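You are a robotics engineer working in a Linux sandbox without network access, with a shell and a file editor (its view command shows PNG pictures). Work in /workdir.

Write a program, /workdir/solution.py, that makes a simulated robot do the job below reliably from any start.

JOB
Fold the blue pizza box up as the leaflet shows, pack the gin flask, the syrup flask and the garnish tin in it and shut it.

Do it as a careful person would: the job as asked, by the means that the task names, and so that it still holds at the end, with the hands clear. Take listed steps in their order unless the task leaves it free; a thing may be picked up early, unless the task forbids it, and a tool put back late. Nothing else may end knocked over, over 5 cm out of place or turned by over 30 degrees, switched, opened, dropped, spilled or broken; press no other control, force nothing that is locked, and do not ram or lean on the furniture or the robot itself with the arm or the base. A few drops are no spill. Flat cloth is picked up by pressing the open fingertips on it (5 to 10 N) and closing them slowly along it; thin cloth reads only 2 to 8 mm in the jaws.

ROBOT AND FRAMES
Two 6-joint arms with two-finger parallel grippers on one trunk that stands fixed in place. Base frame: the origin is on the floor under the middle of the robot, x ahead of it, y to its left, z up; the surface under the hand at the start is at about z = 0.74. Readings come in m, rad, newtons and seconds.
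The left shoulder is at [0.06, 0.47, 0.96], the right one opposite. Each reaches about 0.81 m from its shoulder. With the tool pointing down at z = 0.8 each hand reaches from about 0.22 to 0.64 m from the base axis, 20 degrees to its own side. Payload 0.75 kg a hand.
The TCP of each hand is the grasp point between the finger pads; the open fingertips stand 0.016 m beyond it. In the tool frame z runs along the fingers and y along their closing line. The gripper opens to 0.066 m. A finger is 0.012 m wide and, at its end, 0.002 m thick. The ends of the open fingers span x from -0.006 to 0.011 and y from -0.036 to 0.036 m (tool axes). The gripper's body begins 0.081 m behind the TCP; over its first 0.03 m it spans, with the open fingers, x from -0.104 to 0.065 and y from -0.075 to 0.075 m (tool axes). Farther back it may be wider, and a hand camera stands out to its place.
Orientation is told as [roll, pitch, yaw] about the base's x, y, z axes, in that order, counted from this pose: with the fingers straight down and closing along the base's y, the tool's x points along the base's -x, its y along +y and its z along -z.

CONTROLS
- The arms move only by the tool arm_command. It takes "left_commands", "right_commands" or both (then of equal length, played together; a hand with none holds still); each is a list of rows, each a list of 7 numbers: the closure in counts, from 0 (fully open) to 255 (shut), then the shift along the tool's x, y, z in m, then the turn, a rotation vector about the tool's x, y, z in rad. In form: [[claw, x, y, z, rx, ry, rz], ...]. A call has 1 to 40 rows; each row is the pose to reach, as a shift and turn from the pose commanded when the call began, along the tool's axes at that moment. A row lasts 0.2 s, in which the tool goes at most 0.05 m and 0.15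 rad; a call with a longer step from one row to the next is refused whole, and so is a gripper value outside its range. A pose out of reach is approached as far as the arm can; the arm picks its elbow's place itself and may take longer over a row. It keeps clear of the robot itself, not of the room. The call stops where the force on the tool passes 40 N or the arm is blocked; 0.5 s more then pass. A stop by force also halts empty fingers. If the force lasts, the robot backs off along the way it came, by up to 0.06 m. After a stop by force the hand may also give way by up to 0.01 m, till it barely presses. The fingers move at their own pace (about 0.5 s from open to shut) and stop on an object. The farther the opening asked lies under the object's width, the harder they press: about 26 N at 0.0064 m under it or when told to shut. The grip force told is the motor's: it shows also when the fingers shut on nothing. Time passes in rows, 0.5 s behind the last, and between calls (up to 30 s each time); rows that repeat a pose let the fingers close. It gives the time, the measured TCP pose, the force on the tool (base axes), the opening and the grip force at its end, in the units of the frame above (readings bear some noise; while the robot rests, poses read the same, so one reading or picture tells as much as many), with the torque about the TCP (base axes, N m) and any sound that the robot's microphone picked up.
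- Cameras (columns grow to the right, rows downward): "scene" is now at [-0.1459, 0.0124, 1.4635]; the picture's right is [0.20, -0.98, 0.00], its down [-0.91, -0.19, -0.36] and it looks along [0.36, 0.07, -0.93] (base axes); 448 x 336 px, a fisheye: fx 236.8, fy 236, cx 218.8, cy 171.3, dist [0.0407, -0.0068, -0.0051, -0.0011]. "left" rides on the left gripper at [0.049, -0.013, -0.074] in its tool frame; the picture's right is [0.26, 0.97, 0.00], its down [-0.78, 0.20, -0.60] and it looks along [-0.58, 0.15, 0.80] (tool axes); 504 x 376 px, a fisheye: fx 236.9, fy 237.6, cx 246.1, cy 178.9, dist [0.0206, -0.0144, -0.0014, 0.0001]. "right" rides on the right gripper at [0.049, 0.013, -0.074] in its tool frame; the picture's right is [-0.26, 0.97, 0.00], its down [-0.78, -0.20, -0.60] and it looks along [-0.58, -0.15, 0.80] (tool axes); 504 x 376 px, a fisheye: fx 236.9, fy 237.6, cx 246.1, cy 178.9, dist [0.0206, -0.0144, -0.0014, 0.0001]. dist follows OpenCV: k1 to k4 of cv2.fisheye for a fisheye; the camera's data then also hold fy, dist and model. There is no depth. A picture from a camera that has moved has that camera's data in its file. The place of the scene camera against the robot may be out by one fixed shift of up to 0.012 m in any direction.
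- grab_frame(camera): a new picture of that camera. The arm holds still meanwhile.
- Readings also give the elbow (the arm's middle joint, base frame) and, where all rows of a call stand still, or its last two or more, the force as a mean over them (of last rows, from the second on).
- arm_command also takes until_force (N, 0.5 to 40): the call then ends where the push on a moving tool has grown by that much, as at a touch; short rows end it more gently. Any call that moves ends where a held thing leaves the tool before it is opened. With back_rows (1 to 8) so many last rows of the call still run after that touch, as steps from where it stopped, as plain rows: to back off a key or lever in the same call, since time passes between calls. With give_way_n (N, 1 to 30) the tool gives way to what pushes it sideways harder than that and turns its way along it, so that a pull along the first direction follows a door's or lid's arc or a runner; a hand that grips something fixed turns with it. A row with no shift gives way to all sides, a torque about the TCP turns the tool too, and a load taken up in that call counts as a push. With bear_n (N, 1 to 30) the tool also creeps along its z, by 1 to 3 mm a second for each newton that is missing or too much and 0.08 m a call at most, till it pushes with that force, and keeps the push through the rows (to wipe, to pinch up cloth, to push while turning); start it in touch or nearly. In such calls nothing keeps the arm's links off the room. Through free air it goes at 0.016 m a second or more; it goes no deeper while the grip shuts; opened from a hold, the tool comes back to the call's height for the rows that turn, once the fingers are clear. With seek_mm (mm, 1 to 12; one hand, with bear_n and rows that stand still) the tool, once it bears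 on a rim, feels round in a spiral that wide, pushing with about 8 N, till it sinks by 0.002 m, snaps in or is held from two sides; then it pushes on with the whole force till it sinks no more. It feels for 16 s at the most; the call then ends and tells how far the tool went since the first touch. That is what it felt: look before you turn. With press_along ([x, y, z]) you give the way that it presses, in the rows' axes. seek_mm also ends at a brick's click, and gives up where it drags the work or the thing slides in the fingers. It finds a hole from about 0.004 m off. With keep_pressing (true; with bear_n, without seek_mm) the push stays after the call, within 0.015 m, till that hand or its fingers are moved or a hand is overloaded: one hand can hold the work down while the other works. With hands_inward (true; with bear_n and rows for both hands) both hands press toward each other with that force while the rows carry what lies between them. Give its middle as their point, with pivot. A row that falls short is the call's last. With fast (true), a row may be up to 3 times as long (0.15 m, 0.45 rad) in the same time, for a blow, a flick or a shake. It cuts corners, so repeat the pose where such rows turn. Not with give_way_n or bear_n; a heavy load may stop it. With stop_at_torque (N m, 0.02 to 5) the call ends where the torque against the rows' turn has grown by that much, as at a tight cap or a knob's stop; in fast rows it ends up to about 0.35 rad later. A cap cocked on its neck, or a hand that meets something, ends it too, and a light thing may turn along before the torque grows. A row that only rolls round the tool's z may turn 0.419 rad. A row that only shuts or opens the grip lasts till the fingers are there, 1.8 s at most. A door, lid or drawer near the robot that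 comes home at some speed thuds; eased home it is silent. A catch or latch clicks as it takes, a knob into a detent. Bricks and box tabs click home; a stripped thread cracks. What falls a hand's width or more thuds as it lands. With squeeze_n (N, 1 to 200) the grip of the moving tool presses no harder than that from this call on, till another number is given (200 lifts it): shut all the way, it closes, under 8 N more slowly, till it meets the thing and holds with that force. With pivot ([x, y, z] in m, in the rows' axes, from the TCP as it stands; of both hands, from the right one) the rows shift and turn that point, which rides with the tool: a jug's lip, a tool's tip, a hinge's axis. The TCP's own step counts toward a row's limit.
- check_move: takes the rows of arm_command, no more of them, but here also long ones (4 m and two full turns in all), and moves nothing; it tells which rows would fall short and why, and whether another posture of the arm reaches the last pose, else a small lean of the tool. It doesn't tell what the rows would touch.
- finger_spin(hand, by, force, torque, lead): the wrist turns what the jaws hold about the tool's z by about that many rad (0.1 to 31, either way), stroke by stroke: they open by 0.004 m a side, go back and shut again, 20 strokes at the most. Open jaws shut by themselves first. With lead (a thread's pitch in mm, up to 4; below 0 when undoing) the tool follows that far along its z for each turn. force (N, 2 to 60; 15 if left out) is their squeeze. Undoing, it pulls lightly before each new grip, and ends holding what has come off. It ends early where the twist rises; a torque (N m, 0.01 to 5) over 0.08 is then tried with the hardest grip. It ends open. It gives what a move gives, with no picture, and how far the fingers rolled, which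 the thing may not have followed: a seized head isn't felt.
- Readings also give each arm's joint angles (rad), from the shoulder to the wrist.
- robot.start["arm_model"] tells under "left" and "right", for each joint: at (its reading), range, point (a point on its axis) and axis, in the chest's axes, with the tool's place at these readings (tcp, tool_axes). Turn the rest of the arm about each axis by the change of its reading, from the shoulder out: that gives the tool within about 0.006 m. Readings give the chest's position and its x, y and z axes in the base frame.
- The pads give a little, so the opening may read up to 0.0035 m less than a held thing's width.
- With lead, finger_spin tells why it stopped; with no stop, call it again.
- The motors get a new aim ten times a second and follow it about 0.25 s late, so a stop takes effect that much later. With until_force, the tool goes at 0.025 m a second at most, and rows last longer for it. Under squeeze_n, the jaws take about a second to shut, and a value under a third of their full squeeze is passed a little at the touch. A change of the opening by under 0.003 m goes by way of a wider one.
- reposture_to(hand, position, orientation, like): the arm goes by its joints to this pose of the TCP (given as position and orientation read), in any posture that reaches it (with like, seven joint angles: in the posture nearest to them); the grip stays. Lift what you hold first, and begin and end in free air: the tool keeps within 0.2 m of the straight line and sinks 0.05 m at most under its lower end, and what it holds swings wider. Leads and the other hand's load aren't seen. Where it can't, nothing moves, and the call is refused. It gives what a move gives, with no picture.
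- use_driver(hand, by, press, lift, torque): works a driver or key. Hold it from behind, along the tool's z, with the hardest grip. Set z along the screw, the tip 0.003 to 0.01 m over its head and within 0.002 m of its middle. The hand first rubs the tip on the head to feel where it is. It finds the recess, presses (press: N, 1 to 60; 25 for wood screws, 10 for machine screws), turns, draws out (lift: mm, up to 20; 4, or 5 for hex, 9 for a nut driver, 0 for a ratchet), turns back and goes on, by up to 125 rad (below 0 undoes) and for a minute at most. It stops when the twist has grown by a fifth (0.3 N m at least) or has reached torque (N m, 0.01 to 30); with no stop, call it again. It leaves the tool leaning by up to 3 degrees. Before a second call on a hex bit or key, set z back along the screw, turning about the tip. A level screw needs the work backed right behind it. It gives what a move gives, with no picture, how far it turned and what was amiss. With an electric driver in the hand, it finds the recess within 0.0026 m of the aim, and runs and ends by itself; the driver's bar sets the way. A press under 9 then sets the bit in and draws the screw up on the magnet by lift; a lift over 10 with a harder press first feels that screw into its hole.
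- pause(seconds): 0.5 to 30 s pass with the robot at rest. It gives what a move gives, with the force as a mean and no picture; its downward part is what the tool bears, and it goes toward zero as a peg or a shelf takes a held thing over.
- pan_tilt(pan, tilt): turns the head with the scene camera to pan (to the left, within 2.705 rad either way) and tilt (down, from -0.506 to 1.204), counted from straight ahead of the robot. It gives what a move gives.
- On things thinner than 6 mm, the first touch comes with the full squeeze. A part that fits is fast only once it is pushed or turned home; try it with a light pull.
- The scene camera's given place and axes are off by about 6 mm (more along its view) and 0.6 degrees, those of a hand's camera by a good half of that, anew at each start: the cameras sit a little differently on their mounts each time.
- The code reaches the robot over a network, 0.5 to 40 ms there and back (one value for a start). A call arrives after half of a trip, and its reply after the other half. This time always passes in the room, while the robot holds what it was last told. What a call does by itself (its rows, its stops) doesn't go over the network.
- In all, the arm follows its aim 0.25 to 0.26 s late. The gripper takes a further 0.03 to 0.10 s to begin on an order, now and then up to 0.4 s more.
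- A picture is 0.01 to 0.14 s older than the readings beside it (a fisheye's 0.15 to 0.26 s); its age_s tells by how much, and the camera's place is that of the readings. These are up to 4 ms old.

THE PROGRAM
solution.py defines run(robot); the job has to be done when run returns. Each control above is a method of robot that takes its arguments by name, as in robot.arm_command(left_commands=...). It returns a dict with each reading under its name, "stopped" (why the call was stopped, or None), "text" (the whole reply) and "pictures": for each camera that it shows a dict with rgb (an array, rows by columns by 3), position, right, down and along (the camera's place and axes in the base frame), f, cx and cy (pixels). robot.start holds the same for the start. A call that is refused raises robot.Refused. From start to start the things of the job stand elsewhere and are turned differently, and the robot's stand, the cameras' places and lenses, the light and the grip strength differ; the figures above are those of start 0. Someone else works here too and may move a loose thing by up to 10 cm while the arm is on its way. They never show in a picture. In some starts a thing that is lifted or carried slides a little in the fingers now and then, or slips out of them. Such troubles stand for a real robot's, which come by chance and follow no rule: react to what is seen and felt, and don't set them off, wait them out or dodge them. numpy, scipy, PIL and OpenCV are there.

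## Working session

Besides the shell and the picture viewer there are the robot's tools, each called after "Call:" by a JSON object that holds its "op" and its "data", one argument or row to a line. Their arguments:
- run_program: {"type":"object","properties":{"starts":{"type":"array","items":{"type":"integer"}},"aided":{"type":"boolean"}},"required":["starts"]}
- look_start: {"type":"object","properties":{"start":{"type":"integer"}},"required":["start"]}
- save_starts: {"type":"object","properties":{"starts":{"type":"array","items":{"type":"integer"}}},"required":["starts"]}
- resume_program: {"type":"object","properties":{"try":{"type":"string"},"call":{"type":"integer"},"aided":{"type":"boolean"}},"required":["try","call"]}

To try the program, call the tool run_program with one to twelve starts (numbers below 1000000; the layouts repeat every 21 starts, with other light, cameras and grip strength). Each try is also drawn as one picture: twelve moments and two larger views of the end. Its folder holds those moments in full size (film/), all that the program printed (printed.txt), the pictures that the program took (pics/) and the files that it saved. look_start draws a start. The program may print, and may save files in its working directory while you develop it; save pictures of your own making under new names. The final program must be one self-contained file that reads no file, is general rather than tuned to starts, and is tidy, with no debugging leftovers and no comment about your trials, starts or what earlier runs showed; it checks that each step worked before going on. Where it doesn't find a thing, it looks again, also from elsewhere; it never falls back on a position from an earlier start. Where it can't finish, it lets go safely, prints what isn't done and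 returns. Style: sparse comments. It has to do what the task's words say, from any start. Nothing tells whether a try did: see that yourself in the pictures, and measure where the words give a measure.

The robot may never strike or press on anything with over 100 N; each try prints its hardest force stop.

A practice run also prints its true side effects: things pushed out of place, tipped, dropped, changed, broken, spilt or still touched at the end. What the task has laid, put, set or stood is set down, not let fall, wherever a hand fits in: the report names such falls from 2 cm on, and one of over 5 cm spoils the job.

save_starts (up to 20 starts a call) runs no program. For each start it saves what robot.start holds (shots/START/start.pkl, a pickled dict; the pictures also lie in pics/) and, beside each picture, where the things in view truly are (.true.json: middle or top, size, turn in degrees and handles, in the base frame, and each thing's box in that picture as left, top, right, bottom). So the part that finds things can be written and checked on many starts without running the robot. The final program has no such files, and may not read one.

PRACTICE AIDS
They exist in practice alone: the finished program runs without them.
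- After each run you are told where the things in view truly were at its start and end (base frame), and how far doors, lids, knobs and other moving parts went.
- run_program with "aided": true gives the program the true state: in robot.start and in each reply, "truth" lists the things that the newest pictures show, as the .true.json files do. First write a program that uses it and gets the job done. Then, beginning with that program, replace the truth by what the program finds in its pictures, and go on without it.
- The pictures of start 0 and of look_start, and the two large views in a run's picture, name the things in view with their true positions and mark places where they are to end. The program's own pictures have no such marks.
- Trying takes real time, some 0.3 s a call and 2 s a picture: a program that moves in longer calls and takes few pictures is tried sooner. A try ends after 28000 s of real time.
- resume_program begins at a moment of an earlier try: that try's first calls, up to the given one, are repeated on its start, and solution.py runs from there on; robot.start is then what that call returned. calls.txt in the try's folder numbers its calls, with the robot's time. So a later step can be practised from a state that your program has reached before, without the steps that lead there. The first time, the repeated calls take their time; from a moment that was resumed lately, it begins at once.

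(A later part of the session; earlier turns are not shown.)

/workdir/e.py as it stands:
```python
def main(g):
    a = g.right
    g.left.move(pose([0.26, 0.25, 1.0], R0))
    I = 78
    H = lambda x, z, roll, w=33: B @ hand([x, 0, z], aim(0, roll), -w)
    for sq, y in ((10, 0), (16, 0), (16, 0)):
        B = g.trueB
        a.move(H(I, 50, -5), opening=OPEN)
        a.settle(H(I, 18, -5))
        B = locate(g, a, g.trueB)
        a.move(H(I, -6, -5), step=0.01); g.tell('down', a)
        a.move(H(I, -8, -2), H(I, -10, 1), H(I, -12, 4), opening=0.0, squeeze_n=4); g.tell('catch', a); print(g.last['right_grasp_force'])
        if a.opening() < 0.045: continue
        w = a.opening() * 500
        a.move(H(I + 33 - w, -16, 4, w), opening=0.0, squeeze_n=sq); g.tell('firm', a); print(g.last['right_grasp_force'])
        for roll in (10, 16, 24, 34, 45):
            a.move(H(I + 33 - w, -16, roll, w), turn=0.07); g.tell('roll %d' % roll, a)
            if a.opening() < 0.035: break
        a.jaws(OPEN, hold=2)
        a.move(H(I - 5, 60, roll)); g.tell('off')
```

```bash
cd /workdir; ls; cat mk.sh; cat kin.py cam.py arm.py dev.py
```

```text
an1.py
an2.py
an3.py
an4.py
an5.py
arm.py
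ba.py
bot0.py
cam.py
dev.py
e.py
fit5.pkl
fit9.pkl
geo0.py
geo1.py
geo2.py
geo3.py
half.txt
kin.py
lib0.py
mk.sh
model.py
ov.py
pics
runs
sheet.py
shots
solution.py
start0
sv.py
tips.py
tips2.pkl
tips2.py
tips3.py
tips4.py
tips5.py
v
cat kin.py cam.py model.py arm.py dev.py e.py > solution.py
import math
import numpy as np
from scipy.spatial.transform import Rotation as Rot

D = math.radians
R0 = np.diag([-1.0, 1.0, -1.0])
SIDE = {'left': -1.0, 'right': 1.0}
L1, L2, L3, A1 = 0.3059, 0.3, 0.1998, 0.1963


def Rx(a):
    c, s = math.cos(a), math.sin(a)
    return np.array([[1, 0, 0], [0, c, -s], [0, s, c]])


def Ry(a):
    c, s = math.cos(a), math.sin(a)
    return np.array([[c, 0, s], [0, 1, 0], [-s, 0, c]])


def Rz(a):
    c, s = math.cos(a), math.sin(a)
    return np.array([[c, -s, 0], [s, c, 0], [0, 0, 1]])


def rpy2R(o):
    return Rz(o[2]) @ Ry(o[1]) @ Rx(o[0]) @ R0


def logR(R):
    return Rot.from_matrix(R).as_rotvec()


def expR(v):
    return Rot.from_rotvec(v).as_matrix()


def shoulder(h):
    return np.array([0.06, -0.47 * SIDE[h], 0.96])


def fk(h, q, jac=False):
    s = SIDE[h]
    S = shoulder(h)
    Ra = Rz(s * q[0])
    E = S + Ra @ Ry(q[1] + A1) @ [0, 0, L1]
    Rf = Ra @ Ry(q[1] + q[2])
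    W = E + Rf[:, 2] * L2
    Rg = Rf @ Rz(s * q[3])
    R = Rg @ Ry(q[4]) @ Rz(s * q[5])
    p = W + R[:, 2] * L3
    if not jac:
        return p, R
    ax = [np.array([0, 0, s]), Ra[:, 1], Ra[:, 1], s * Rf[:, 2], Rg[:, 1], s * R[:, 2]]
    pt = [S, S, E, W, W, W]
    return p, R, np.array([np.r_[np.cross(a, p - o), a] for a, o in zip(ax, pt)]).T


def ik(h, p, R, near=None):
    s = SIDE[h]
    w = p - R[:, 2] * L3 - shoulder(h)
    d = np.linalg.norm(w)
    if d > L1 + L2 - 1e-4:
        return None
    head = math.atan2(w[1], w[0])
    lean = math.atan2(math.hypot(w[0], w[1]), w[2])
    a = math.acos((L1 * L1 + d * d - L2 * L2) / (2 * L1 * d))
    b = math.acos((L2 * L2 + d * d - L1 * L1) / (2 * L2 * d))
    q2 = lean - a - A1
    q3 = lean + b - q2
    M = (Rz(head) @ Ry(q2 + q3)).T @ R
    q5 = math.acos(np.clip(M[2, 2], -1, 1))
    q4 = math.atan2(M[1, 2], M[0, 2])
    q6 = math.atan2(M[2, 1], -M[2, 0])
    q = np.array([s * head, q2, q3, s * q4, q5, s * q6])
    if near is not None:
        wrap = lambda x: (x + math.pi) % (2 * math.pi) - math.pi
        alt = q * [1, 1, 1, 1, -1, 1] + [0, 0, 0, math.pi, 0, math.pi]
        cands = [near + wrap(c - near) for c in (q, alt)]
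        q = min(cands, key=lambda c: np.abs(c - near).sum())
    return q


def q6(r, h):
    return np.delete(np.array(r[h + '_joint angles']), 2)
import cv2


class Cam:
    """A fisheye picture with its pose: R's columns are right, down, along."""

    def __init__(self, d):
        self.rgb = np.asarray(d['rgb'])
        self.p = np.array(d['position'], float)
        u, _, vt = np.linalg.svd(np.array([d['right'], d['down'], d['along']], float).T)
        self.R = u @ vt
        self.f = np.array([d['f'], d.get('fy', d['f'])], float)
        self.c = np.array([d['cx'], d['cy']], float)
        self.k = np.array(d.get('dist', [0, 0, 0, 0]), float)

    def bend(self, t):
        s, k = t * t, self.k
        return t * (1 + s * (k[0] + s * (k[1] + s * (k[2] + s * k[3]))))

    def pixel(self, X):
        r = np.maximum(np.hypot(X[..., 0], X[..., 1]), 1e-9)
        t = np.minimum(np.arctan2(r, X[..., 2]), 1.35)
        return X[..., :2] * (self.bend(t) / r)[..., None] * self.f + self.c

    def project(self, P):
        return self.pixel((np.asarray(P, float) - self.p) @ self.R)

    def ray(self, uv):
        m = (np.asarray(uv, float) - self.c) / self.f
        r = np.maximum(np.linalg.norm(m, axis=-1), 1e-9)
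        t = r.copy()
        for _ in range(6):
            t = np.minimum(t + r - self.bend(t), 1.4)
        return np.concatenate([m * (np.sin(t) / r)[..., None], np.cos(t)[..., None]], -1)

    def on_plane(self, uv, z):
        d = self.ray(uv) @ self.R.T
        return self.p + d * ((z - self.p[2]) / np.minimum(d[..., 2], -1e-3))[..., None]


def sample(img, uv):
    m = uv.astype(np.float32)
    return cv2.remap(img, m[..., 0], m[..., 1], cv2.INTER_LINEAR, borderMode=cv2.BORDER_CONSTANT)
OPEN = 0.066
FRICTION = np.array([3, 20, 9, 5, 5, 5]) / 1000
SAG = np.array([0, 14, -2, 0, 12, 0]) / 1000
LOW = np.array([-3.0, -1.75, 0.25, -3.0, -1.8, -3.0])
HIGH = np.array([3.0, 1.18, 3.0, 3.0, 2.15, 3.0])


class Failed(Exception):
    pass


def blend(A, B, k):
    return pose(A[:3, 3] + (B[:3, 3] - A[:3, 3]) * k, A[:3, :3] @ expR(logR(A[:3, :3].T @ B[:3, :3]) * k))


def apart(A, B):
    return np.linalg.norm(A[:3, 3] - B[:3, 3]), np.linalg.norm(logR(A[:3, :3].T @ B[:3, :3]))


def claw(opening):
    return int(round(255 * (1 - np.clip(opening / OPEN, 0, 1))))


class Arm:
    """One arm: keeps the commanded pose and leads the joints by their friction and sag."""

    def __init__(self, rig, h):
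        self.rig, self.h = rig, h
        self.want = self.read()
        self.sent = self.want.copy()
        self.q = ik(h, self.want[:3, 3], self.want[:3, :3], q6(rig.last, h))
        self.lead = np.zeros(6)
        self.trim = np.zeros(6)
        self.grip = claw(self.opening())
        self.mount = mount_guess(h)

    def read(self):
        r = self.rig.last
        return pose(r[self.h + '_position'], rpy2R(r[self.h + '_orientation']))

    def opening(self):
        return self.rig.last[self.h + '_opening']

    def solve(self, T, near=None):
        q = ik(self.h, T[:3, 3], T[:3, :3], self.q if near is None else near)
        return q if q is not None and (q > LOW).all() and (q < HIGH).all() else None

    def plan(self, poses, opening, step, turn):
        """Commanded poses and claw values along the straight legs through poses."""
        out, last, g = [], self.sent, self.grip
        want, q, lead = self.want, self.q, self.lead
        for T, width in zip(poses, opening):
            d, a = apart(want, T)
            n = max(1, math.ceil(max(d / step, a / turn) - 1e-6))
            g = g if width is None else claw(width)
            for k in range(1, n + 1):
                qk = self.solve(blend(want, T, k / n), q)
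                if qk is None:
                    raise Failed('the %s hand cannot reach %s' % (self.h, np.round(T[:3, 3], 3)))
                lead, q = np.clip(lead + (qk - q) / 0.003, -1, 1), qk
                C = pose(*fk(self.h, q + lead * FRICTION - SAG + self.trim))
                d, a = apart(last, C)
                m = max(1, math.ceil(max(d / 0.048, a / 0.145)))
                out += [(blend(last, C, j / m), g) for j in range(1, m + 1)]
                last = C
            want = T
        self.want, self.q, self.lead, self.grip = want, q, lead, g
        return out

    def rows(self, part):
        inv = np.linalg.inv(self.sent)
        self.sent = part[-1][0]
        return [[g, *map(float, (inv @ C)[:3, 3]), *map(float, logR((inv @ C)[:3, :3]))] for C, g in part]

    def move(self, *poses, opening=None, step=0.03, turn=0.1, hold=0, **kw):
        opening = opening if isinstance(opening, list) else [opening] * len(poses)
        plan = self.plan(poses, opening, step, turn)
        plan += plan[-1:] * hold
        for i in range(0, len(plan), 40):
            r = self.rig.send(**{self.h + '_commands': self.rows(plan[i:i + 40])}, **kw)
            if r['stopped']:
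                self.want = self.sent = self.read()
                self.q, self.lead = self.solve(self.want), np.zeros(6)
                break
        return r

    def jaws(self, opening, hold=1, **kw):
        self.grip = claw(opening)
        return self.rig.send(**{self.h + '_commands': [[self.grip] + [0.0] * 6] * hold}, **kw)

    def settle(self, T, tol=0.0015, tries=3):
        """Goes to T in free air and takes out what the readings show is left."""
        self.move(T, step=0.02)
        for _ in range(tries):
            now = self.read()
            d, a = apart(now, T)
            if d < tol and a < 6 * tol:
                break
            q = self.solve(now)
            sent = ik(self.h, self.sent[:3, 3], self.sent[:3, :3], q)
            self.trim = np.clip(sent - q + SAG - self.lead * FRICTION, -0.025, 0.025)
            self.want, self.q = now, q
            self.move(T)

    def look(self):
        self.rig.pause(0.5)
        cam = Cam(self.rig.frame(self.h))
        C = self.read() @ self.mount
        cam.p, cam.R = C[:3, 3], C[:3, :3]
        return cam
import pickle
np.set_printoptions(suppress=True, linewidth=200, precision=1)
LOG = []
NAMES = {'left side': ('side', 1), 'right side': ('side', -1), 'front wall': 'front', 'wall top': 'top', 'inner wall': 'inner', 'back wall': 'back', 'lid': 'lid', 'lid flap': 'flap',
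         'left lid wing': ('wing', 1), 'right lid wing': ('wing', -1), 'left front ear': ('ear', 1, 1), 'left back ear': ('ear', 1, -1), 'right front ear': ('ear', -1, 1), 'right back ear': ('ear', -1, -1)}
def short(k): return k if isinstance(k, str) else k[0][0] + ''.join('+' if s > 0 else '-' for s in k[1:])
class Rig:
    def __init__(s, robot):
        s.robot = robot; s.last = robot.start; s.true = {}; s.trueB = None; s.note(s.last)
        s.left, s.right = Arm(s, 'left'), Arm(s, 'right')
        if s.last['t'] == 0:
            for a in (s.left, s.right):
                a.sent = pose(a.sent[:3, 3] + [0, 0, 0.003], R0)
                a.mount = fit_mount(a.h, [s.last['pictures'][a.h]])[0]
    def note(s, r):
        for t in r.get('truth', []):
            n = t['name'].replace('blue pizza box ', '')
            if 'now' in t and n in NAMES: s.true[NAMES[n]] = D(t['now'])
            if n == 'blue pizza box': s.trueB = pose([*t['centre'][:2], 0.74], Rz(D(t['yaw'] - 180))); s.tb = (t['centre'], (t['yaw']) % 360 - 180, t['tilt'])
        LOG.append(dict(r={a: b for a, b in r.items() if a not in ('text', 'scene', 'left', 'right', 'arm_model')}, last={a: b for a, b in s.last.items() if a not in ('text', 'pictures', 'truth', 'scene', 'left', 'right', 'arm_model')}, true=dict(s.true), trueB=s.trueB))
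    def send(s, **kw):
        s.last = s.robot.arm_command(**kw); s.note(s.last); return s.last
    def frame(s, c):
        r = s.robot.grab_frame(camera=c); s.note(r); return r['pictures'][c]
    def pause(s, t):
        s.last = s.robot.pause(seconds=t); s.note(s.last)
    def head(s, pan, tilt):
        s.last = s.robot.pan_tilt(pan=pan, tilt=tilt); s.note(s.last)
    def tell(s, what, a=None):
        x = ''
        if a is not None: x = 'err %s %s op %.1f F %s' % ((a.read() - a.want)[:3, 3] * 1000, np.degrees(logR(a.read()[:3, :3] @ a.want[:3, :3].T)), a.opening() * 1000, np.round(s.last[a.h + '_contact_force']).astype(int))
        print('#%d' % (len(LOG) - 1), what, x, s.tb, ' '.join('%s=%.0f' % (short(k), np.degrees(v)) for k, v in s.true.items() if abs(v) > 0.01), s.last['stopped'] or '', *[l for l in s.last['text'].split('\n') if 'sound' in l or 'heard' in l])
def run(robot):
    g = Rig(robot)
    try: main(g)
    finally: pickle.dump(LOG, open('log.pkl', 'wb'))
def hand(tip, R, y=0.0):
    return pose(np.array(tip) / 1000 - R @ [0.0035, y / 1000, 0.016], R)
def aim(yaw, roll=0, pitch=0):
    # closing line (tool y) along box heading yaw; roll lifts the +y finger; pitch leans the body to tool +x
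    return Rz(D(yaw - 90)) @ R0 @ Rx(-D(roll)) @ Ry(-D(pitch))
def locate(g, a, B=None, free=None):
    cam = a.look(); B0 = g.trueB if B is None else B
    Bh, ang, good, sure = fit_box(cam, B0, g.true, free, about=a.read()[:3, 3])
    T = np.linalg.inv(Bh) @ a.read()
    print('  fit', good, 'tips', apply(T, [[0.0035, -a.opening() / 2, 0.016], [0.0035, a.opening() / 2, 0.016]]).ravel() * 1000, 'corr', (apply(Bh, T[:3, 3]) - apply(B0, T[:3, 3])) * 1000, np.degrees(logR(Bh[:3, :3] @ B0[:3, :3].T)))
    return Bh
```

```bash
cd /workdir; cat model.py; cat e.py; cat ov.py sheet.py
```

```text
from scipy.optimize import least_squares


def pose(p, R=np.eye(3)):
    T = np.eye(4)
    T[:3, :3], T[:3, 3] = R, p
    return T


def apply(T, P):
    return np.asarray(P, float) @ T[:3, :3].T + T[:3, 3]


def mirrored(half):
    return half + [(-x, y) for x, y in half[::-1]]


def make_panels():
    """Panel name -> (parent, hinge point, outward way, outline) of the flat blank, in mm."""
    out = {'base': (None, (0, 0), (0, 1), mirrored([(91.5, -96.5), (91.5, 96.5)]))}
    out['front'] = ('base', (0, 96.5), (0, 1), mirrored([(92.3, 96.5), (92.3, 147.6)]))
    out['top'] = ('front', (0, 147.6), (0, 1), mirrored([(90, 147.6), (90, 154.3)]))
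    out['inner'] = ('top', (0, 154.3), (0, 1), mirrored([(88.3, 154.3), (86.3, 202), (70, 202), (67, 205), (34, 205), (31, 202)]))
    out['back'] = ('base', (0, -96.5), (0, -1), mirrored([(91, -147.6), (91, -96.5)]))
    out['lid'] = ('back', (0, -147.6), (0, -1), mirrored([(86.8, -330.8), (86.8, -147.6)]))
    out['flap'] = ('lid', (0, -330.8), (0, -1), mirrored([(69.4, -372), (81.4, -330.8)]))
    wing = [(86.8, -323), (128.7, -305.7), (128.7, -199.5), (119.8, -182), (112.7, -171), (105, -162), (97, -156.5), (86.8, -153)]
    for s in (1, -1):
        flip = lambda pts: [(s * x, y) for x, y in pts][::s]
        out['side', s] = ('base', (91.5 * s, 0), (s, 0), flip([(91.5, -93.2), (142.8, -93.2), (142.8, 93.2), (91.5, 93.2)]))
        out['wing', s] = ('lid', (86.8 * s, 0), (s, 0), flip(wing))
        for e, top, end in ((1, 141.2, 151.7), (-1, 140.3, 151.0)):
            ear = [(95, 93.2), (top, 93.2), (top, 131.3), (top - 9.7, end), (95, end)]
            out['ear', s, e] = (('side', s), (0, 93.2 * e), (0, e), flip([(x, e * y) for x, y in ear][::e]))
    return out


PANELS = make_panels()
CARD = 0.003


def panel_frames(angles):
    F = {}
    for name, (parent, at, way, _) in PANELS.items():
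        if parent is None:
            F[name] = np.eye(4)
            continue
        R = expR(np.array([way[1], -way[0], 0.0]) * angles.get(name, 0.0))
        o = np.array([at[0] / 1000, at[1] / 1000, CARD / 2])
        F[name] = F[parent] @ pose(o - R @ o, R)
    return F


def make_rims():
    rims = {}
    for name, (_, _, _, pts) in PANELS.items():
        pts = np.array(pts, float) / 1000
        P, T, ring = [], [], []
        for a, b in zip(pts, np.roll(pts, -1, 0)):
            length = np.linalg.norm(b - a)
            n = max(1, int(length / 0.004))
            ring += [a + (b - a) * k / n for k in range(0, n, 3)]
            P += [a + (b - a) * k / n for k in range(1, n)]
            T += [(b - a) / length] * (n - 1)
        rims[name] = [np.c_[v, np.zeros(len(v))] for v in (P, T, ring)]
    return rims


RIMS = make_rims()
UP = np.array([0, 0, CARD])


def box_mask(cam, B, F):
    mask = np.zeros(cam.rgb.shape[:2], np.uint8)
    for name, (_, _, ring) in RIMS.items():
        for k in (0, 0.5, 1):
            uv = cam.project(apply(B @ F[name], ring + UP * k))
            cv2.fillPoly(mask, [np.round(uv * 8).astype(np.int32)], 1, shift=3)
    return mask


def colour_maps(rgb):
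    f = cv2.GaussianBlur(rgb.astype(np.float32), (0, 0), 0.7)
    tint, top = f[..., 2] - f[..., 0], f.max(2)
    blue = (tint > 0.22 * top) & (tint > 9)
    other = (tint < 0.05 * top) & (top > 70) | (tint < -6)
    return tint, blue.astype(np.float32), other.astype(np.float32)


def outline_points(cam, B, F):
    """Rim points on the box's outline in the picture: panel, local point, pixel, outward normal."""
    mask = box_mask(cam, B, F).astype(np.float32)
    out = []
    for name, (P, T, _) in RIMS.items():
        M = B @ F[name]
        lo, hi = cam.project(apply(M, P)), cam.project(apply(M, P + UP))
        t = cam.project(apply(M, P + T * 1e-4)) - lo
        n = np.c_[-t[:, 1], t[:, 0]] / (np.linalg.norm(t, axis=1)[:, None] + 1e-12)
        upper = (cam.p - M[:3, 3]) @ M[:3, 2] > CARD / 2
        seen = (apply(M, P) - cam.p) @ cam.R[:, 2] > 0.42 * np.linalg.norm(apply(M, P) - cam.p, axis=1)
        for nn in (n, -n):
            rim = np.where((((hi - lo) * nn).sum(1) > 0)[:, None], hi, lo)
            m = sample(mask, rim[:, None] + nn[:, None] * np.array([-1.5, 2.5, 5.0])[None, :, None])
            ok = seen & (m[:, 0] > 0.5) & (m[:, 1:].max(1) < 0.1)
            if ok.any():
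                out.append((name, (P + UP * upper)[ok], (hi if upper else lo)[ok], nn[ok]))
    return out


def find_edges(maps, uv, n, reach):
    s = np.arange(-reach - 5, reach + 5.01, 0.5)
    U = uv[:, None] + n[:, None] * s[None, :, None]
    V, In, Out = (sample(m, U) for m in maps)
    score = np.minimum(In[:, 3:-15], In[:, 5:-13]) * np.minimum(Out[:, 18:], Out[:, 15:-3]) * (V[:, 7:-11] - V[:, 11:-7])
    i = np.argmax(score * np.exp(-(s[9:-9] / reach) ** 2 / 2), 1)
    k = np.arange(len(i))
    prof = V[k[:, None], i[:, None] + np.arange(3, 16)]
    hi, lo = prof[:, :2].mean(1), prof[:, -2:].mean(1)
    d = s[i + 3] - 0.25 + 0.5 * np.clip((prof - lo[:, None]) / (hi - lo + 1e-6)[:, None], 0, 1).sum(1)
    return uv + n * d[:, None], score[k, i] > 8


def fit_box(cam, B, angles, free=None, spread=(0.015,) * 3 + (0.06,) * 3, about=None, reaches=(30, 20, 12, 8, 5, 4, 3)):
    """Fits the box's pose and the fold angles named in free (name -> spread) to its outline."""
    free = free or {}
    maps = colour_maps(cam.rgb)
    o = B[:3, 3] if about is None else about
    scale = np.r_[spread, list(free.values())]

    def state(x):
        x = x * scale
        R = expR(x[3:6])
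        return pose(o + x[:3] - R @ o, R) @ B, {**angles, **{k: angles.get(k, 0.0) + v for k, v in zip(free, x[6:])}}

    x, good, J = np.zeros(len(scale)), 0, np.eye(len(scale))
    for reach in reaches:
        Bx, ax = state(x)
        obs = []
        for name, P, uv, n in outline_points(cam, Bx, panel_frames(ax)):
            U, ok = find_edges(maps, uv, n, reach)
            if ok.any():
                obs.append((name, P[ok], U[ok], n[ok]))
        if not obs:
            break
        U, n = (np.vstack([o_[k] for o_ in obs]) for k in (2, 3))

        def gaps(x):
            Bx, ax = state(x)
            F = panel_frames(ax)
            return ((cam.project(np.vstack([apply(Bx @ F[name], P) for name, P, _, _ in obs])) - U) * n).sum(1)

        for _ in range(3):
            r = gaps(x)
            w = 1 / np.sqrt(1 + (r / max(0.7, reach / 5)) ** 2) / max(2.0, reach / 2)
            J = np.vstack([np.array([(gaps(x + 1e-3 * e) - r) * 1e3 * w for e in np.eye(len(x))]).T, np.eye(len(x))])
            x = x - np.linalg.lstsq(J, np.r_[r * w, x], rcond=None)[0]
        good = int((np.abs(gaps(x)) < 1.2).sum())
    sure = np.sqrt(np.diag(np.linalg.inv(J.T @ J))) * scale
    return (*state(x), good, dict(zip(free, sure[6:])))


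MOUNT = np.array([[-0.2559, -0.7757, -0.5769], [0.9667, -0.2054, -0.1527], [0.0, -0.5967, 0.8024]])


def mount_guess(h):
    s = SIDE[h]
    return pose([0.0486, 0.0129 * s, -0.074], MOUNT * [[s, 1, 1], [1, s, s], [s, 1, 1]])


def fit_mount(h, pics):
    """Places the hand's camera in the tool frame so that the open fingertips lie where it sees them."""
    M = mount_guess(h)
    cam = Cam(pics[0])
    cam.p, cam.R = M[:3, 3].copy(), M[:3, :3]
    g = cv2.GaussianBlur(np.max([np.asarray(p['rgb']).max(2) for p in pics], 0).astype(np.float32), (0, 0), 0.6)
    a, b = np.array(TIP[0]), np.array(TIP[1])
    lines = [(a + TIP[2], a), (a, b), (b, b + TIP[3])]
    P = np.array([u + (v - u) * k for u, v in lines for k in np.linspace(0.12, 0.88, 10)])
    T = np.repeat([v - u for u, v in lines], 10, 0)
    P, T = np.r_[P, P * [1, -1, 1]] / 1000, np.r_[T, T * [1, -1, 1]] * 1e-5
    t = cam.project(P + T) - cam.project(P)
    n = np.c_[-t[:, 1], t[:, 0]] / np.linalg.norm(t, axis=1)[:, None] * np.repeat([1, -1], 30)[:, None]
    grid = np.stack(np.meshgrid(*[np.arange(-10, 10.1, 1.0)] * 2, np.arange(-12, 12.1, 1.5)), -1).reshape(-1, 3) / 1000
    uv = cam.project(P[None] - grid[:, None])
    dark, light = sample(g, uv - 2.5 * n), sample(g, uv + 2.5 * n)
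    x = grid[np.clip((light - dark) / (dark + 15), -1, 1.5).mean(1).argmax()]
    s, k = np.arange(-6, 6.01, 0.5), np.arange(len(P))
    uv = cam.project(P - x)
    V = sample(g, uv[:, None] + n[:, None] * s[None, :, None])
    i = np.argmax(V[:, 8:-4] - V[:, 4:-8], 1)
    prof = V[k[:, None], i[:, None] + np.arange(13)]
    lo, hi = prof[:, :2].mean(1), prof[:, -2:].mean(1)
    U = uv + n * (s[i] - 0.25 + 0.5 * np.clip((hi[:, None] - prof) / (hi - lo + 1e-6)[:, None], 0, 1).sum(1))[:, None]
    ok = hi - lo > 25
    fit = least_squares(lambda x: np.r_[((cam.project(P - x) - U) * n).sum(1)[ok], x / 0.01], x, loss='cauchy', f_scale=0.6, x_scale=0.001)
    M[:3, 3] += fit.x
    return M, int((np.abs(fit.fun[:-3]) < 1).sum())


TIP = [(8.6, 33, 16), (-1.6, 33, 16), (1.95, 8.9, -14.0), (-3.2, 0.0, -16.0)]
def main(g):
    a = g.right
    g.left.move(pose([0.26, 0.25, 1.0], R0))
    I = 78
    H = lambda x, z, roll, w=33: B @ hand([x, 0, z], aim(0, roll), -w)
    for sq, y in ((10, 0), (16, 0), (16, 0)):
        B = g.trueB
        a.move(H(I, 50, -5), opening=OPEN)
        a.settle(H(I, 18, -5))
        B = locate(g, a, g.trueB)
        a.move(H(I, -6, -5), step=0.01); g.tell('down', a)
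        a.move(H(I, -8, -2), H(I, -10, 1), H(I, -12, 4), opening=0.0, squeeze_n=4); g.tell('catch', a); print(g.last['right_grasp_force'])
        if a.opening() < 0.045: continue
        w = a.opening() * 500
        a.move(H(I + 33 - w, -16, 4, w), opening=0.0, squeeze_n=sq); g.tell('firm', a); print(g.last['right_grasp_force'])
        for roll in (10, 16, 24, 34, 45):
            a.move(H(I + 33 - w, -16, roll, w), turn=0.07); g.tell('roll %d' % roll, a)
            if a.opening() < 0.035: break
        a.jaws(OPEN, hold=2)
        a.move(H(I - 5, 60, roll)); g.tell('off')
# usage: ov.py run cam idx... : overlays of the model fit
import sys
src=open('solution.py').read() if 0 else ''.join(open(f).read() for f in ('kin.py','cam.py','model.py'))
exec(src)
import pickle
np.set_printoptions(suppress=True, linewidth=200, precision=1)
L=pickle.load(open(f'runs/{sys.argv[1]}/log.pkl','rb')); h=sys.argv[2]
M,n=fit_mount(h,[L[0]['r']['pictures'][h]]); ims=[]
for i in map(int,sys.argv[3:]):
    e=L[i]; l=e['last']; T=pose(l[h+'_position'],rpy2R(l[h+'_orientation'])); c=Cam(e['r']['pictures'][h]); C=T@M; c.p,c.R=C[:3,3],C[:3,:3]
    B,ang,good,_=fit_box(c,e['trueB'],e['true'],about=T[:3,3]); F=panel_frames(ang); maps=colour_maps(c.rgb)
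    K=2; im=cv2.resize(c.rgb[...,::-1],None,fx=K,fy=K,interpolation=cv2.INTER_CUBIC); res=[]
    for name,P,uv,n in outline_points(c,B,F):
        U,ok=find_edges(maps,uv,n,3); d=((U-uv)*n).sum(1)
        if ok.any(): res.append('%s:%d:%.1f'%(name,ok.sum(),np.median(d[ok])))
        for u,o in zip(uv,ok): cv2.circle(im,tuple(np.round((u+.5)*K-.5).astype(int)),1,(0,255,0) if o else (0,0,255),-1)
    w=l[h+'_opening']/2; Tb=np.linalg.inv(B)@T; Tt=np.linalg.inv(e['trueB'])@T; tips=[[0.0035,-w,0.016],[0.0035,w,0.016]]
    print(i,good,'tips',apply(Tb,tips).ravel()*1000,'read',apply(Tt,tips).ravel()*1000,' '.join(res) if 0 else ''); ims.append(im)
while len(ims)>1 and len(ims)%2: ims.append(ims[0]*0)
cv2.imwrite('v/a.png',ims[0] if len(ims)==1 else np.vstack([np.hstack(ims[i:i+2]) for i in range(0,len(ims),2)]))
import sys,cv2,numpy as np,os
# usage: sheet.py out cols scale rot files...
out,cols,sc,rot=sys.argv[1],int(sys.argv[2]),float(sys.argv[3]),int(sys.argv[4])
ims=[]
for f in sys.argv[5:]:
    im=cv2.imread(f)
    if rot and 'scene' not in f and 'film' not in f: im=cv2.rotate(im,cv2.ROTATE_180)
    im=cv2.resize(im,None,fx=sc,fy=sc,interpolation=cv2.INTER_CUBIC if sc>1 else cv2.INTER_AREA)
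    cv2.putText(im,os.path.basename(f)[:-4],(3,14),0,0.5,(0,255,255),1)
    ims.append(im)
H=max(i.shape[0] for i in ims);W=max(i.shape[1] for i in ims)
ims=[cv2.copyMakeBorder(i,0,H-i.shape[0],0,W-i.shape[1],0) for i in ims]
while len(ims)%cols: ims.append(np.zeros_like(ims[0]))
cv2.imwrite(out,np.vstack([np.hstack(ims[i:i+cols]) for i in range(0,len(ims),cols)]))
```

View /workdir/start0/pics/000_scene.png

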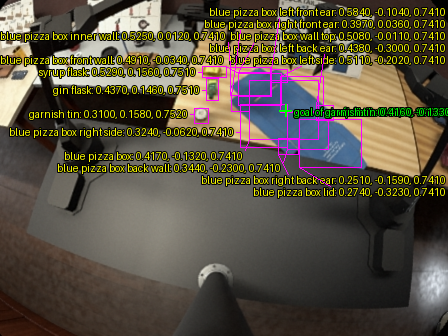

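```bash
cd /workdir; ls v pics runs runs/016* runs/016*/* | head -120; cat shots/3/*/000_scene.true.json 2>/dev/null | head -c 3000 || ls shots/3
```

```text
runs/016_start3/calls.txt
runs/016_start3/film.png
runs/016_start3/log.pkl
runs/016_start3/printed.txt
runs/016_start3/solution.py

pics:

runs:
002_start6
003_start0
004_start0
005_start1
006_start0
006_start1
006_start2
006_start3
006_start4
006_start5
006_start6
006_start7
006_start8
006_start9
007_start10
007_start11
007_start12
007_start13
007_start14
007_start15
007_start16
007_start17
007_start18
007_start19
008_start3
009_start0
009_start1
009_start3
010_start3
011_start3
012_start3
013_start3
014_start3
015_start3
016_start3
017_start3

runs/016_start3:
calls.txt
film
film.png
log.pkl
pics
printed.txt
solution.py

runs/016_start3/film:
00_0s.png
01_6s.png
02_12s.png
03_22s.png
04_27s.png
05_33s.png
06_44s.png
07_50s.png
08_57s.png
09_62s.png
10_70s.png
11_70s.png

runs/016_start3/pics:
000_left.json
000_left.png
000_right.json
000_right.png
000_scene.json
000_scene.png
011_right.json
011_right.png
026_right.json
026_right.png
044_right.json
044_right.png
053_right.json
053_right.png

v:
a.png
b.png
ortho.png
{"time_s": 0.0, "things": [{"name": "blue pizza box", "centre": [0.352, -0.12, 0.741], "size": [0.183, 0.193, 0.003], "yaw": 174.0, "tilt": 0, "foot_top_z": [0.74, 0.743], "box": [165, 115, 228, 166]}, {"name": "gin flask", "centre": [0.299, 0.174, 0.751], "size": [0.04, 0.093, 0.022], "yaw": 25.0, "tilt": 0, "foot_top_z": [0.74, 0.762], "box": [109, 165, 135, 187]}, {"name": "blue pizza box inside", "top": [0.352, -0.122, 0.743], "size": [0.156, 0.156], "yaw": 174.0}, {"name": "syrup flask", "centre": [0.469, 0.218, 0.751], "size": [0.04, 0.093, 0.022], "yaw": -167.0, "tilt": 0, "foot_top_z": [0.74, 0.762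], "box": [92, 136, 115, 154]}, {"name": "garnish tin", "centre": [0.309, 0.311, 0.752], "size": [0.048, 0.048, 0.024], "yaw": 52.0, "tilt": 0, "foot_top_z": [0.74, 0.764], "box": [80, 179, 95, 194]}, {"name": "blue pizza box front wall", "centre": [0.365, 0.002, 0.741], "moves": "turns", "axis": [0.99, -0.1, 0.0], "pivot": [0.362, -0.024, 0.741], "now": -0.0, "shut_open": [90.0, 0.0], "box": [153, 127, 175, 171]}, {"name": "blue pizza box right side", "centre": [0.236, -0.108, 0.741], "moves": "turns", "axis": [0.1, 0.99, 0.0], "pivot": [0.261, -0.111, 0.741], "now": 0.0, "shut_open": [90.0, 0.0], "box": [175, 154, 229, 179]}, {"name": "blue pizza box left side", "centre": [0.469, -0.132, 0.741], "moves": "turns", "axis": [-0.1, -0.99, 0.0], "pivot": [0.443, -0.129, 0.741], "now": 0.0, "shut_open": [90.0, 0.0], "box": [164, 106, 214, 126]}, {"name": "blue pizza box wall top", "centre": [0.368, 0.03, 0.741], "moves": "turns", "axis": [0.99, -0.1, 0.0], "pivot": [0.367, 0.027, 0.741], "now": -0.0, "shut_open": [90.0, 0.0], "box": [151, 129, 161, 170]}, {"name": "blue pizza box back wall", "centre": [0.34, -0.242, 0.741], "moves": "turns", "axis": [-0.99, 0.1, 0.0], "pivot": [0.342, -0.216, 0.741], "now": -0.0, "shut_open": [90.0, 0.0], "box": [215, 112, 242, 154]}, {"name": "blue pizza box right front ear", "centre": [0.248, 0.014, 0.741], "handles": [[0.255, 0.036, 0.741]], "moves": "turns", "axis": [0.99, -0.1, 0.0], "pivot": [0.245, -0.015, 0.741], "now": -0.0, "shut_open": [90.0, 0.0], "box": [159, 168, 177, 183]}, {"name": "blue pizza box inner wall", "centre": [0.371, 0.059, 0.741], "handles": [[0.372, 0.076, 0.741]], "moves": "turns", "axis": [0.99, -0.1, 0.0], "pivot": [0.368, 0.034, 0.741], "now": 0.0, "shut_open": [90.0, 0.0], "box": [139, 131, 158, 173]}, {"name":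 "blue pizza box left front ear", "centre": [0.481, -0.01, 0.741], "handles": [[0.473, 0.014, 0.741]], "moves": "turns", "axis": [0.99, -0.1, 0.0], "pivot": [0.479, -0.039, 0.741], "now": -0.0, "shut_open": [90.0, 0.0], "box": [150, 117, 167, 130]}, {"name": "blue pizza box right back ear", "centre": [0.223, -0.229, 0.741], "handles": [[0.225, -0.251, 0.741]], "moves": "turns", "axis": [-0.99, 0.1, 0.0], "pivot": [0.226, -0.201, 0.741], "now": 0.0, "shut_open": [90.0, 0.0], "box": [228, 151, 245, 160]}, {"name": "blue pizza box left back ear", "centre": [0.456, -0.253, 0.741],
```

```bash
cd /workdir; ls runs/003_start0/pics runs/004_start0/pics runs/002_start6/pics | head -80; python3 - <<'E'
import json,glob
f=glob.glob('shots/3/*/000_scene.true.json')[0]
for t in json.load(open(f))['things']:
    print({k:v for k,v in t.items() if k not in('box','axis','pivot')})
E
```

```text
runs/002_start6/pics:
000_left.json
000_left.png
000_right.json
000_right.png
000_scene.json
000_scene.png

runs/003_start0/pics:
000_left.json
000_left.png
000_right.json
000_right.png
000_scene.json
000_scene.png
002_right.json
002_right.png
004_right.json
004_right.png
006_right.json
006_right.png
009_right.json
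009_right.png
011_right.json
011_right.png
015_left.json
015_left.png
016_right.json
016_right.png
018_scene.json
018_scene.png
020_left.json
020_left.png
021_scene.json
021_scene.png

runs/004_start0/pics:
000_left.json
000_left.png
000_right.json
000_right.png
000_scene.json
000_scene.png
002_right.json
002_right.png
004_right.json
004_right.png
006_right.json
006_right.png
008_right.json
008_right.png
011_right.json
011_right.png
013_right.json
013_right.png
016_right.json
016_right.png
019_right.json
019_right.png
021_right.json
021_right.png
023_right.json
023_right.png
026_right.json
026_right.png
028_right.json
028_right.png
030_right.json
030_right.png
035_left.json
035_left.png
038_left.json
038_left.png
041_left.json
041_left.png
042_right.json
042_right.png
{'name': 'blue pizza box', 'centre': [0.352, -0.12, 0.741], 'size': [0.183, 0.193, 0.003], 'yaw': 174.0, 'tilt': 0, 'foot_top_z': [0.74, 0.743]}
{'name': 'gin flask', 'centre': [0.299, 0.174, 0.751], 'size': [0.04, 0.093, 0.022], 'yaw': 25.0, 'tilt': 0, 'foot_top_z': [0.74, 0.762]}
{'name': 'blue pizza box inside', 'top': [0.352, -0.122, 0.743], 'size': [0.156, 0.156], 'yaw': 174.0}
{'name': 'syrup flask', 'centre': [0.469, 0.218, 0.751], 'size': [0.04, 0.093, 0.022], 'yaw': -167.0, 'tilt': 0, 'foot_top_z': [0.74, 0.762]}
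{'name': 'garnish tin', 'centre': [0.309, 0.311, 0.752], 'size': [0.048, 0.048, 0.024], 'yaw': 52.0, 'tilt': 0, 'foot_top_z': [0.74, 0.764]}
{'name': 'blue pizza box front wall', 'centre': [0.365, 0.002, 0.741], 'moves': 'turns', 'now': -0.0, 'shut_open': [90.0, 0.0]}
{'name': 'blue pizza box right side', 'centre': [0.236, -0.108, 0.741], 'moves': 'turns', 'now': 0.0, 'shut_open': [90.0, 0.0]}
{'name': 'blue pizza box left side', 'centre': [0.469, -0.132, 0.741], 'moves': 'turns', 'now': 0.0, 'shut_open': [90.0, 0.0]}
{'name': 'blue pizza box wall top', 'centre': [0.368, 0.03, 0.741], 'moves': 'turns', 'now': -0.0, 'shut_open': [90.0, 0.0]}
{'name': 'blue pizza box back wall', 'centre': [0.34, -0.242, 0.741], 'moves': 'turns', 'now': -0.0, 'shut_open': [90.0, 0.0]}
{'name': 'blue pizza box right front ear', 'centre': [0.248, 0.014, 0.741], 'handles': [[0.255, 0.036, 0.741]], 'moves': 'turns', 'now': -0.0, 'shut_open': [90.0, 0.0]}
{'name': 'blue pizza box inner wall', 'centre': [0.371, 0.059, 0.741], 'handles': [[0.372, 0.076, 0.741]], 'moves': 'turns', 'now': 0.0, 'shut_open': [90.0, 0.0]}
{'name': 'blue pizza box left front ear', 'centre': [0.481, -0.01, 0.741], 'handles': [[0.473, 0.014, 0.741]], 'moves': 'turns', 'now': -0.0, 'shut_open': [90.0, 0.0]}
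{'name': 'blue pizza box right back ear', 'centre': [0.223, -0.229, 0.741], 'handles': [[0.225, -0.251, 0.741]], 'moves': 'turns', 'now': 0.0, 'shut_open': [90.0, 0.0]}
{'name': 'blue pizza box left back ear', 'centre': [0.456, -0.253, 0.741], 'handles': [[0.444, -0.274, 0.741]], 'moves': 'turns', 'now': 0.0, 'shut_open': [90.0, 0.0]}
{'name': 'leaflet', 'centre': [0.643, -0.186, 0.873], 'size': [0.42, 0.193, 0.265], 'yaw': -92.0, 'tilt': 0, 'foot_top_z': [0.74, 1.005]}
```

```bash
cd /workdir; python3 sheet.py v/a.png 2 1.6 1 runs/004_start0/pics/0{35,38,41}_left.png runs/004_start0/pics/042_right.png
```

```text
(no output)
```

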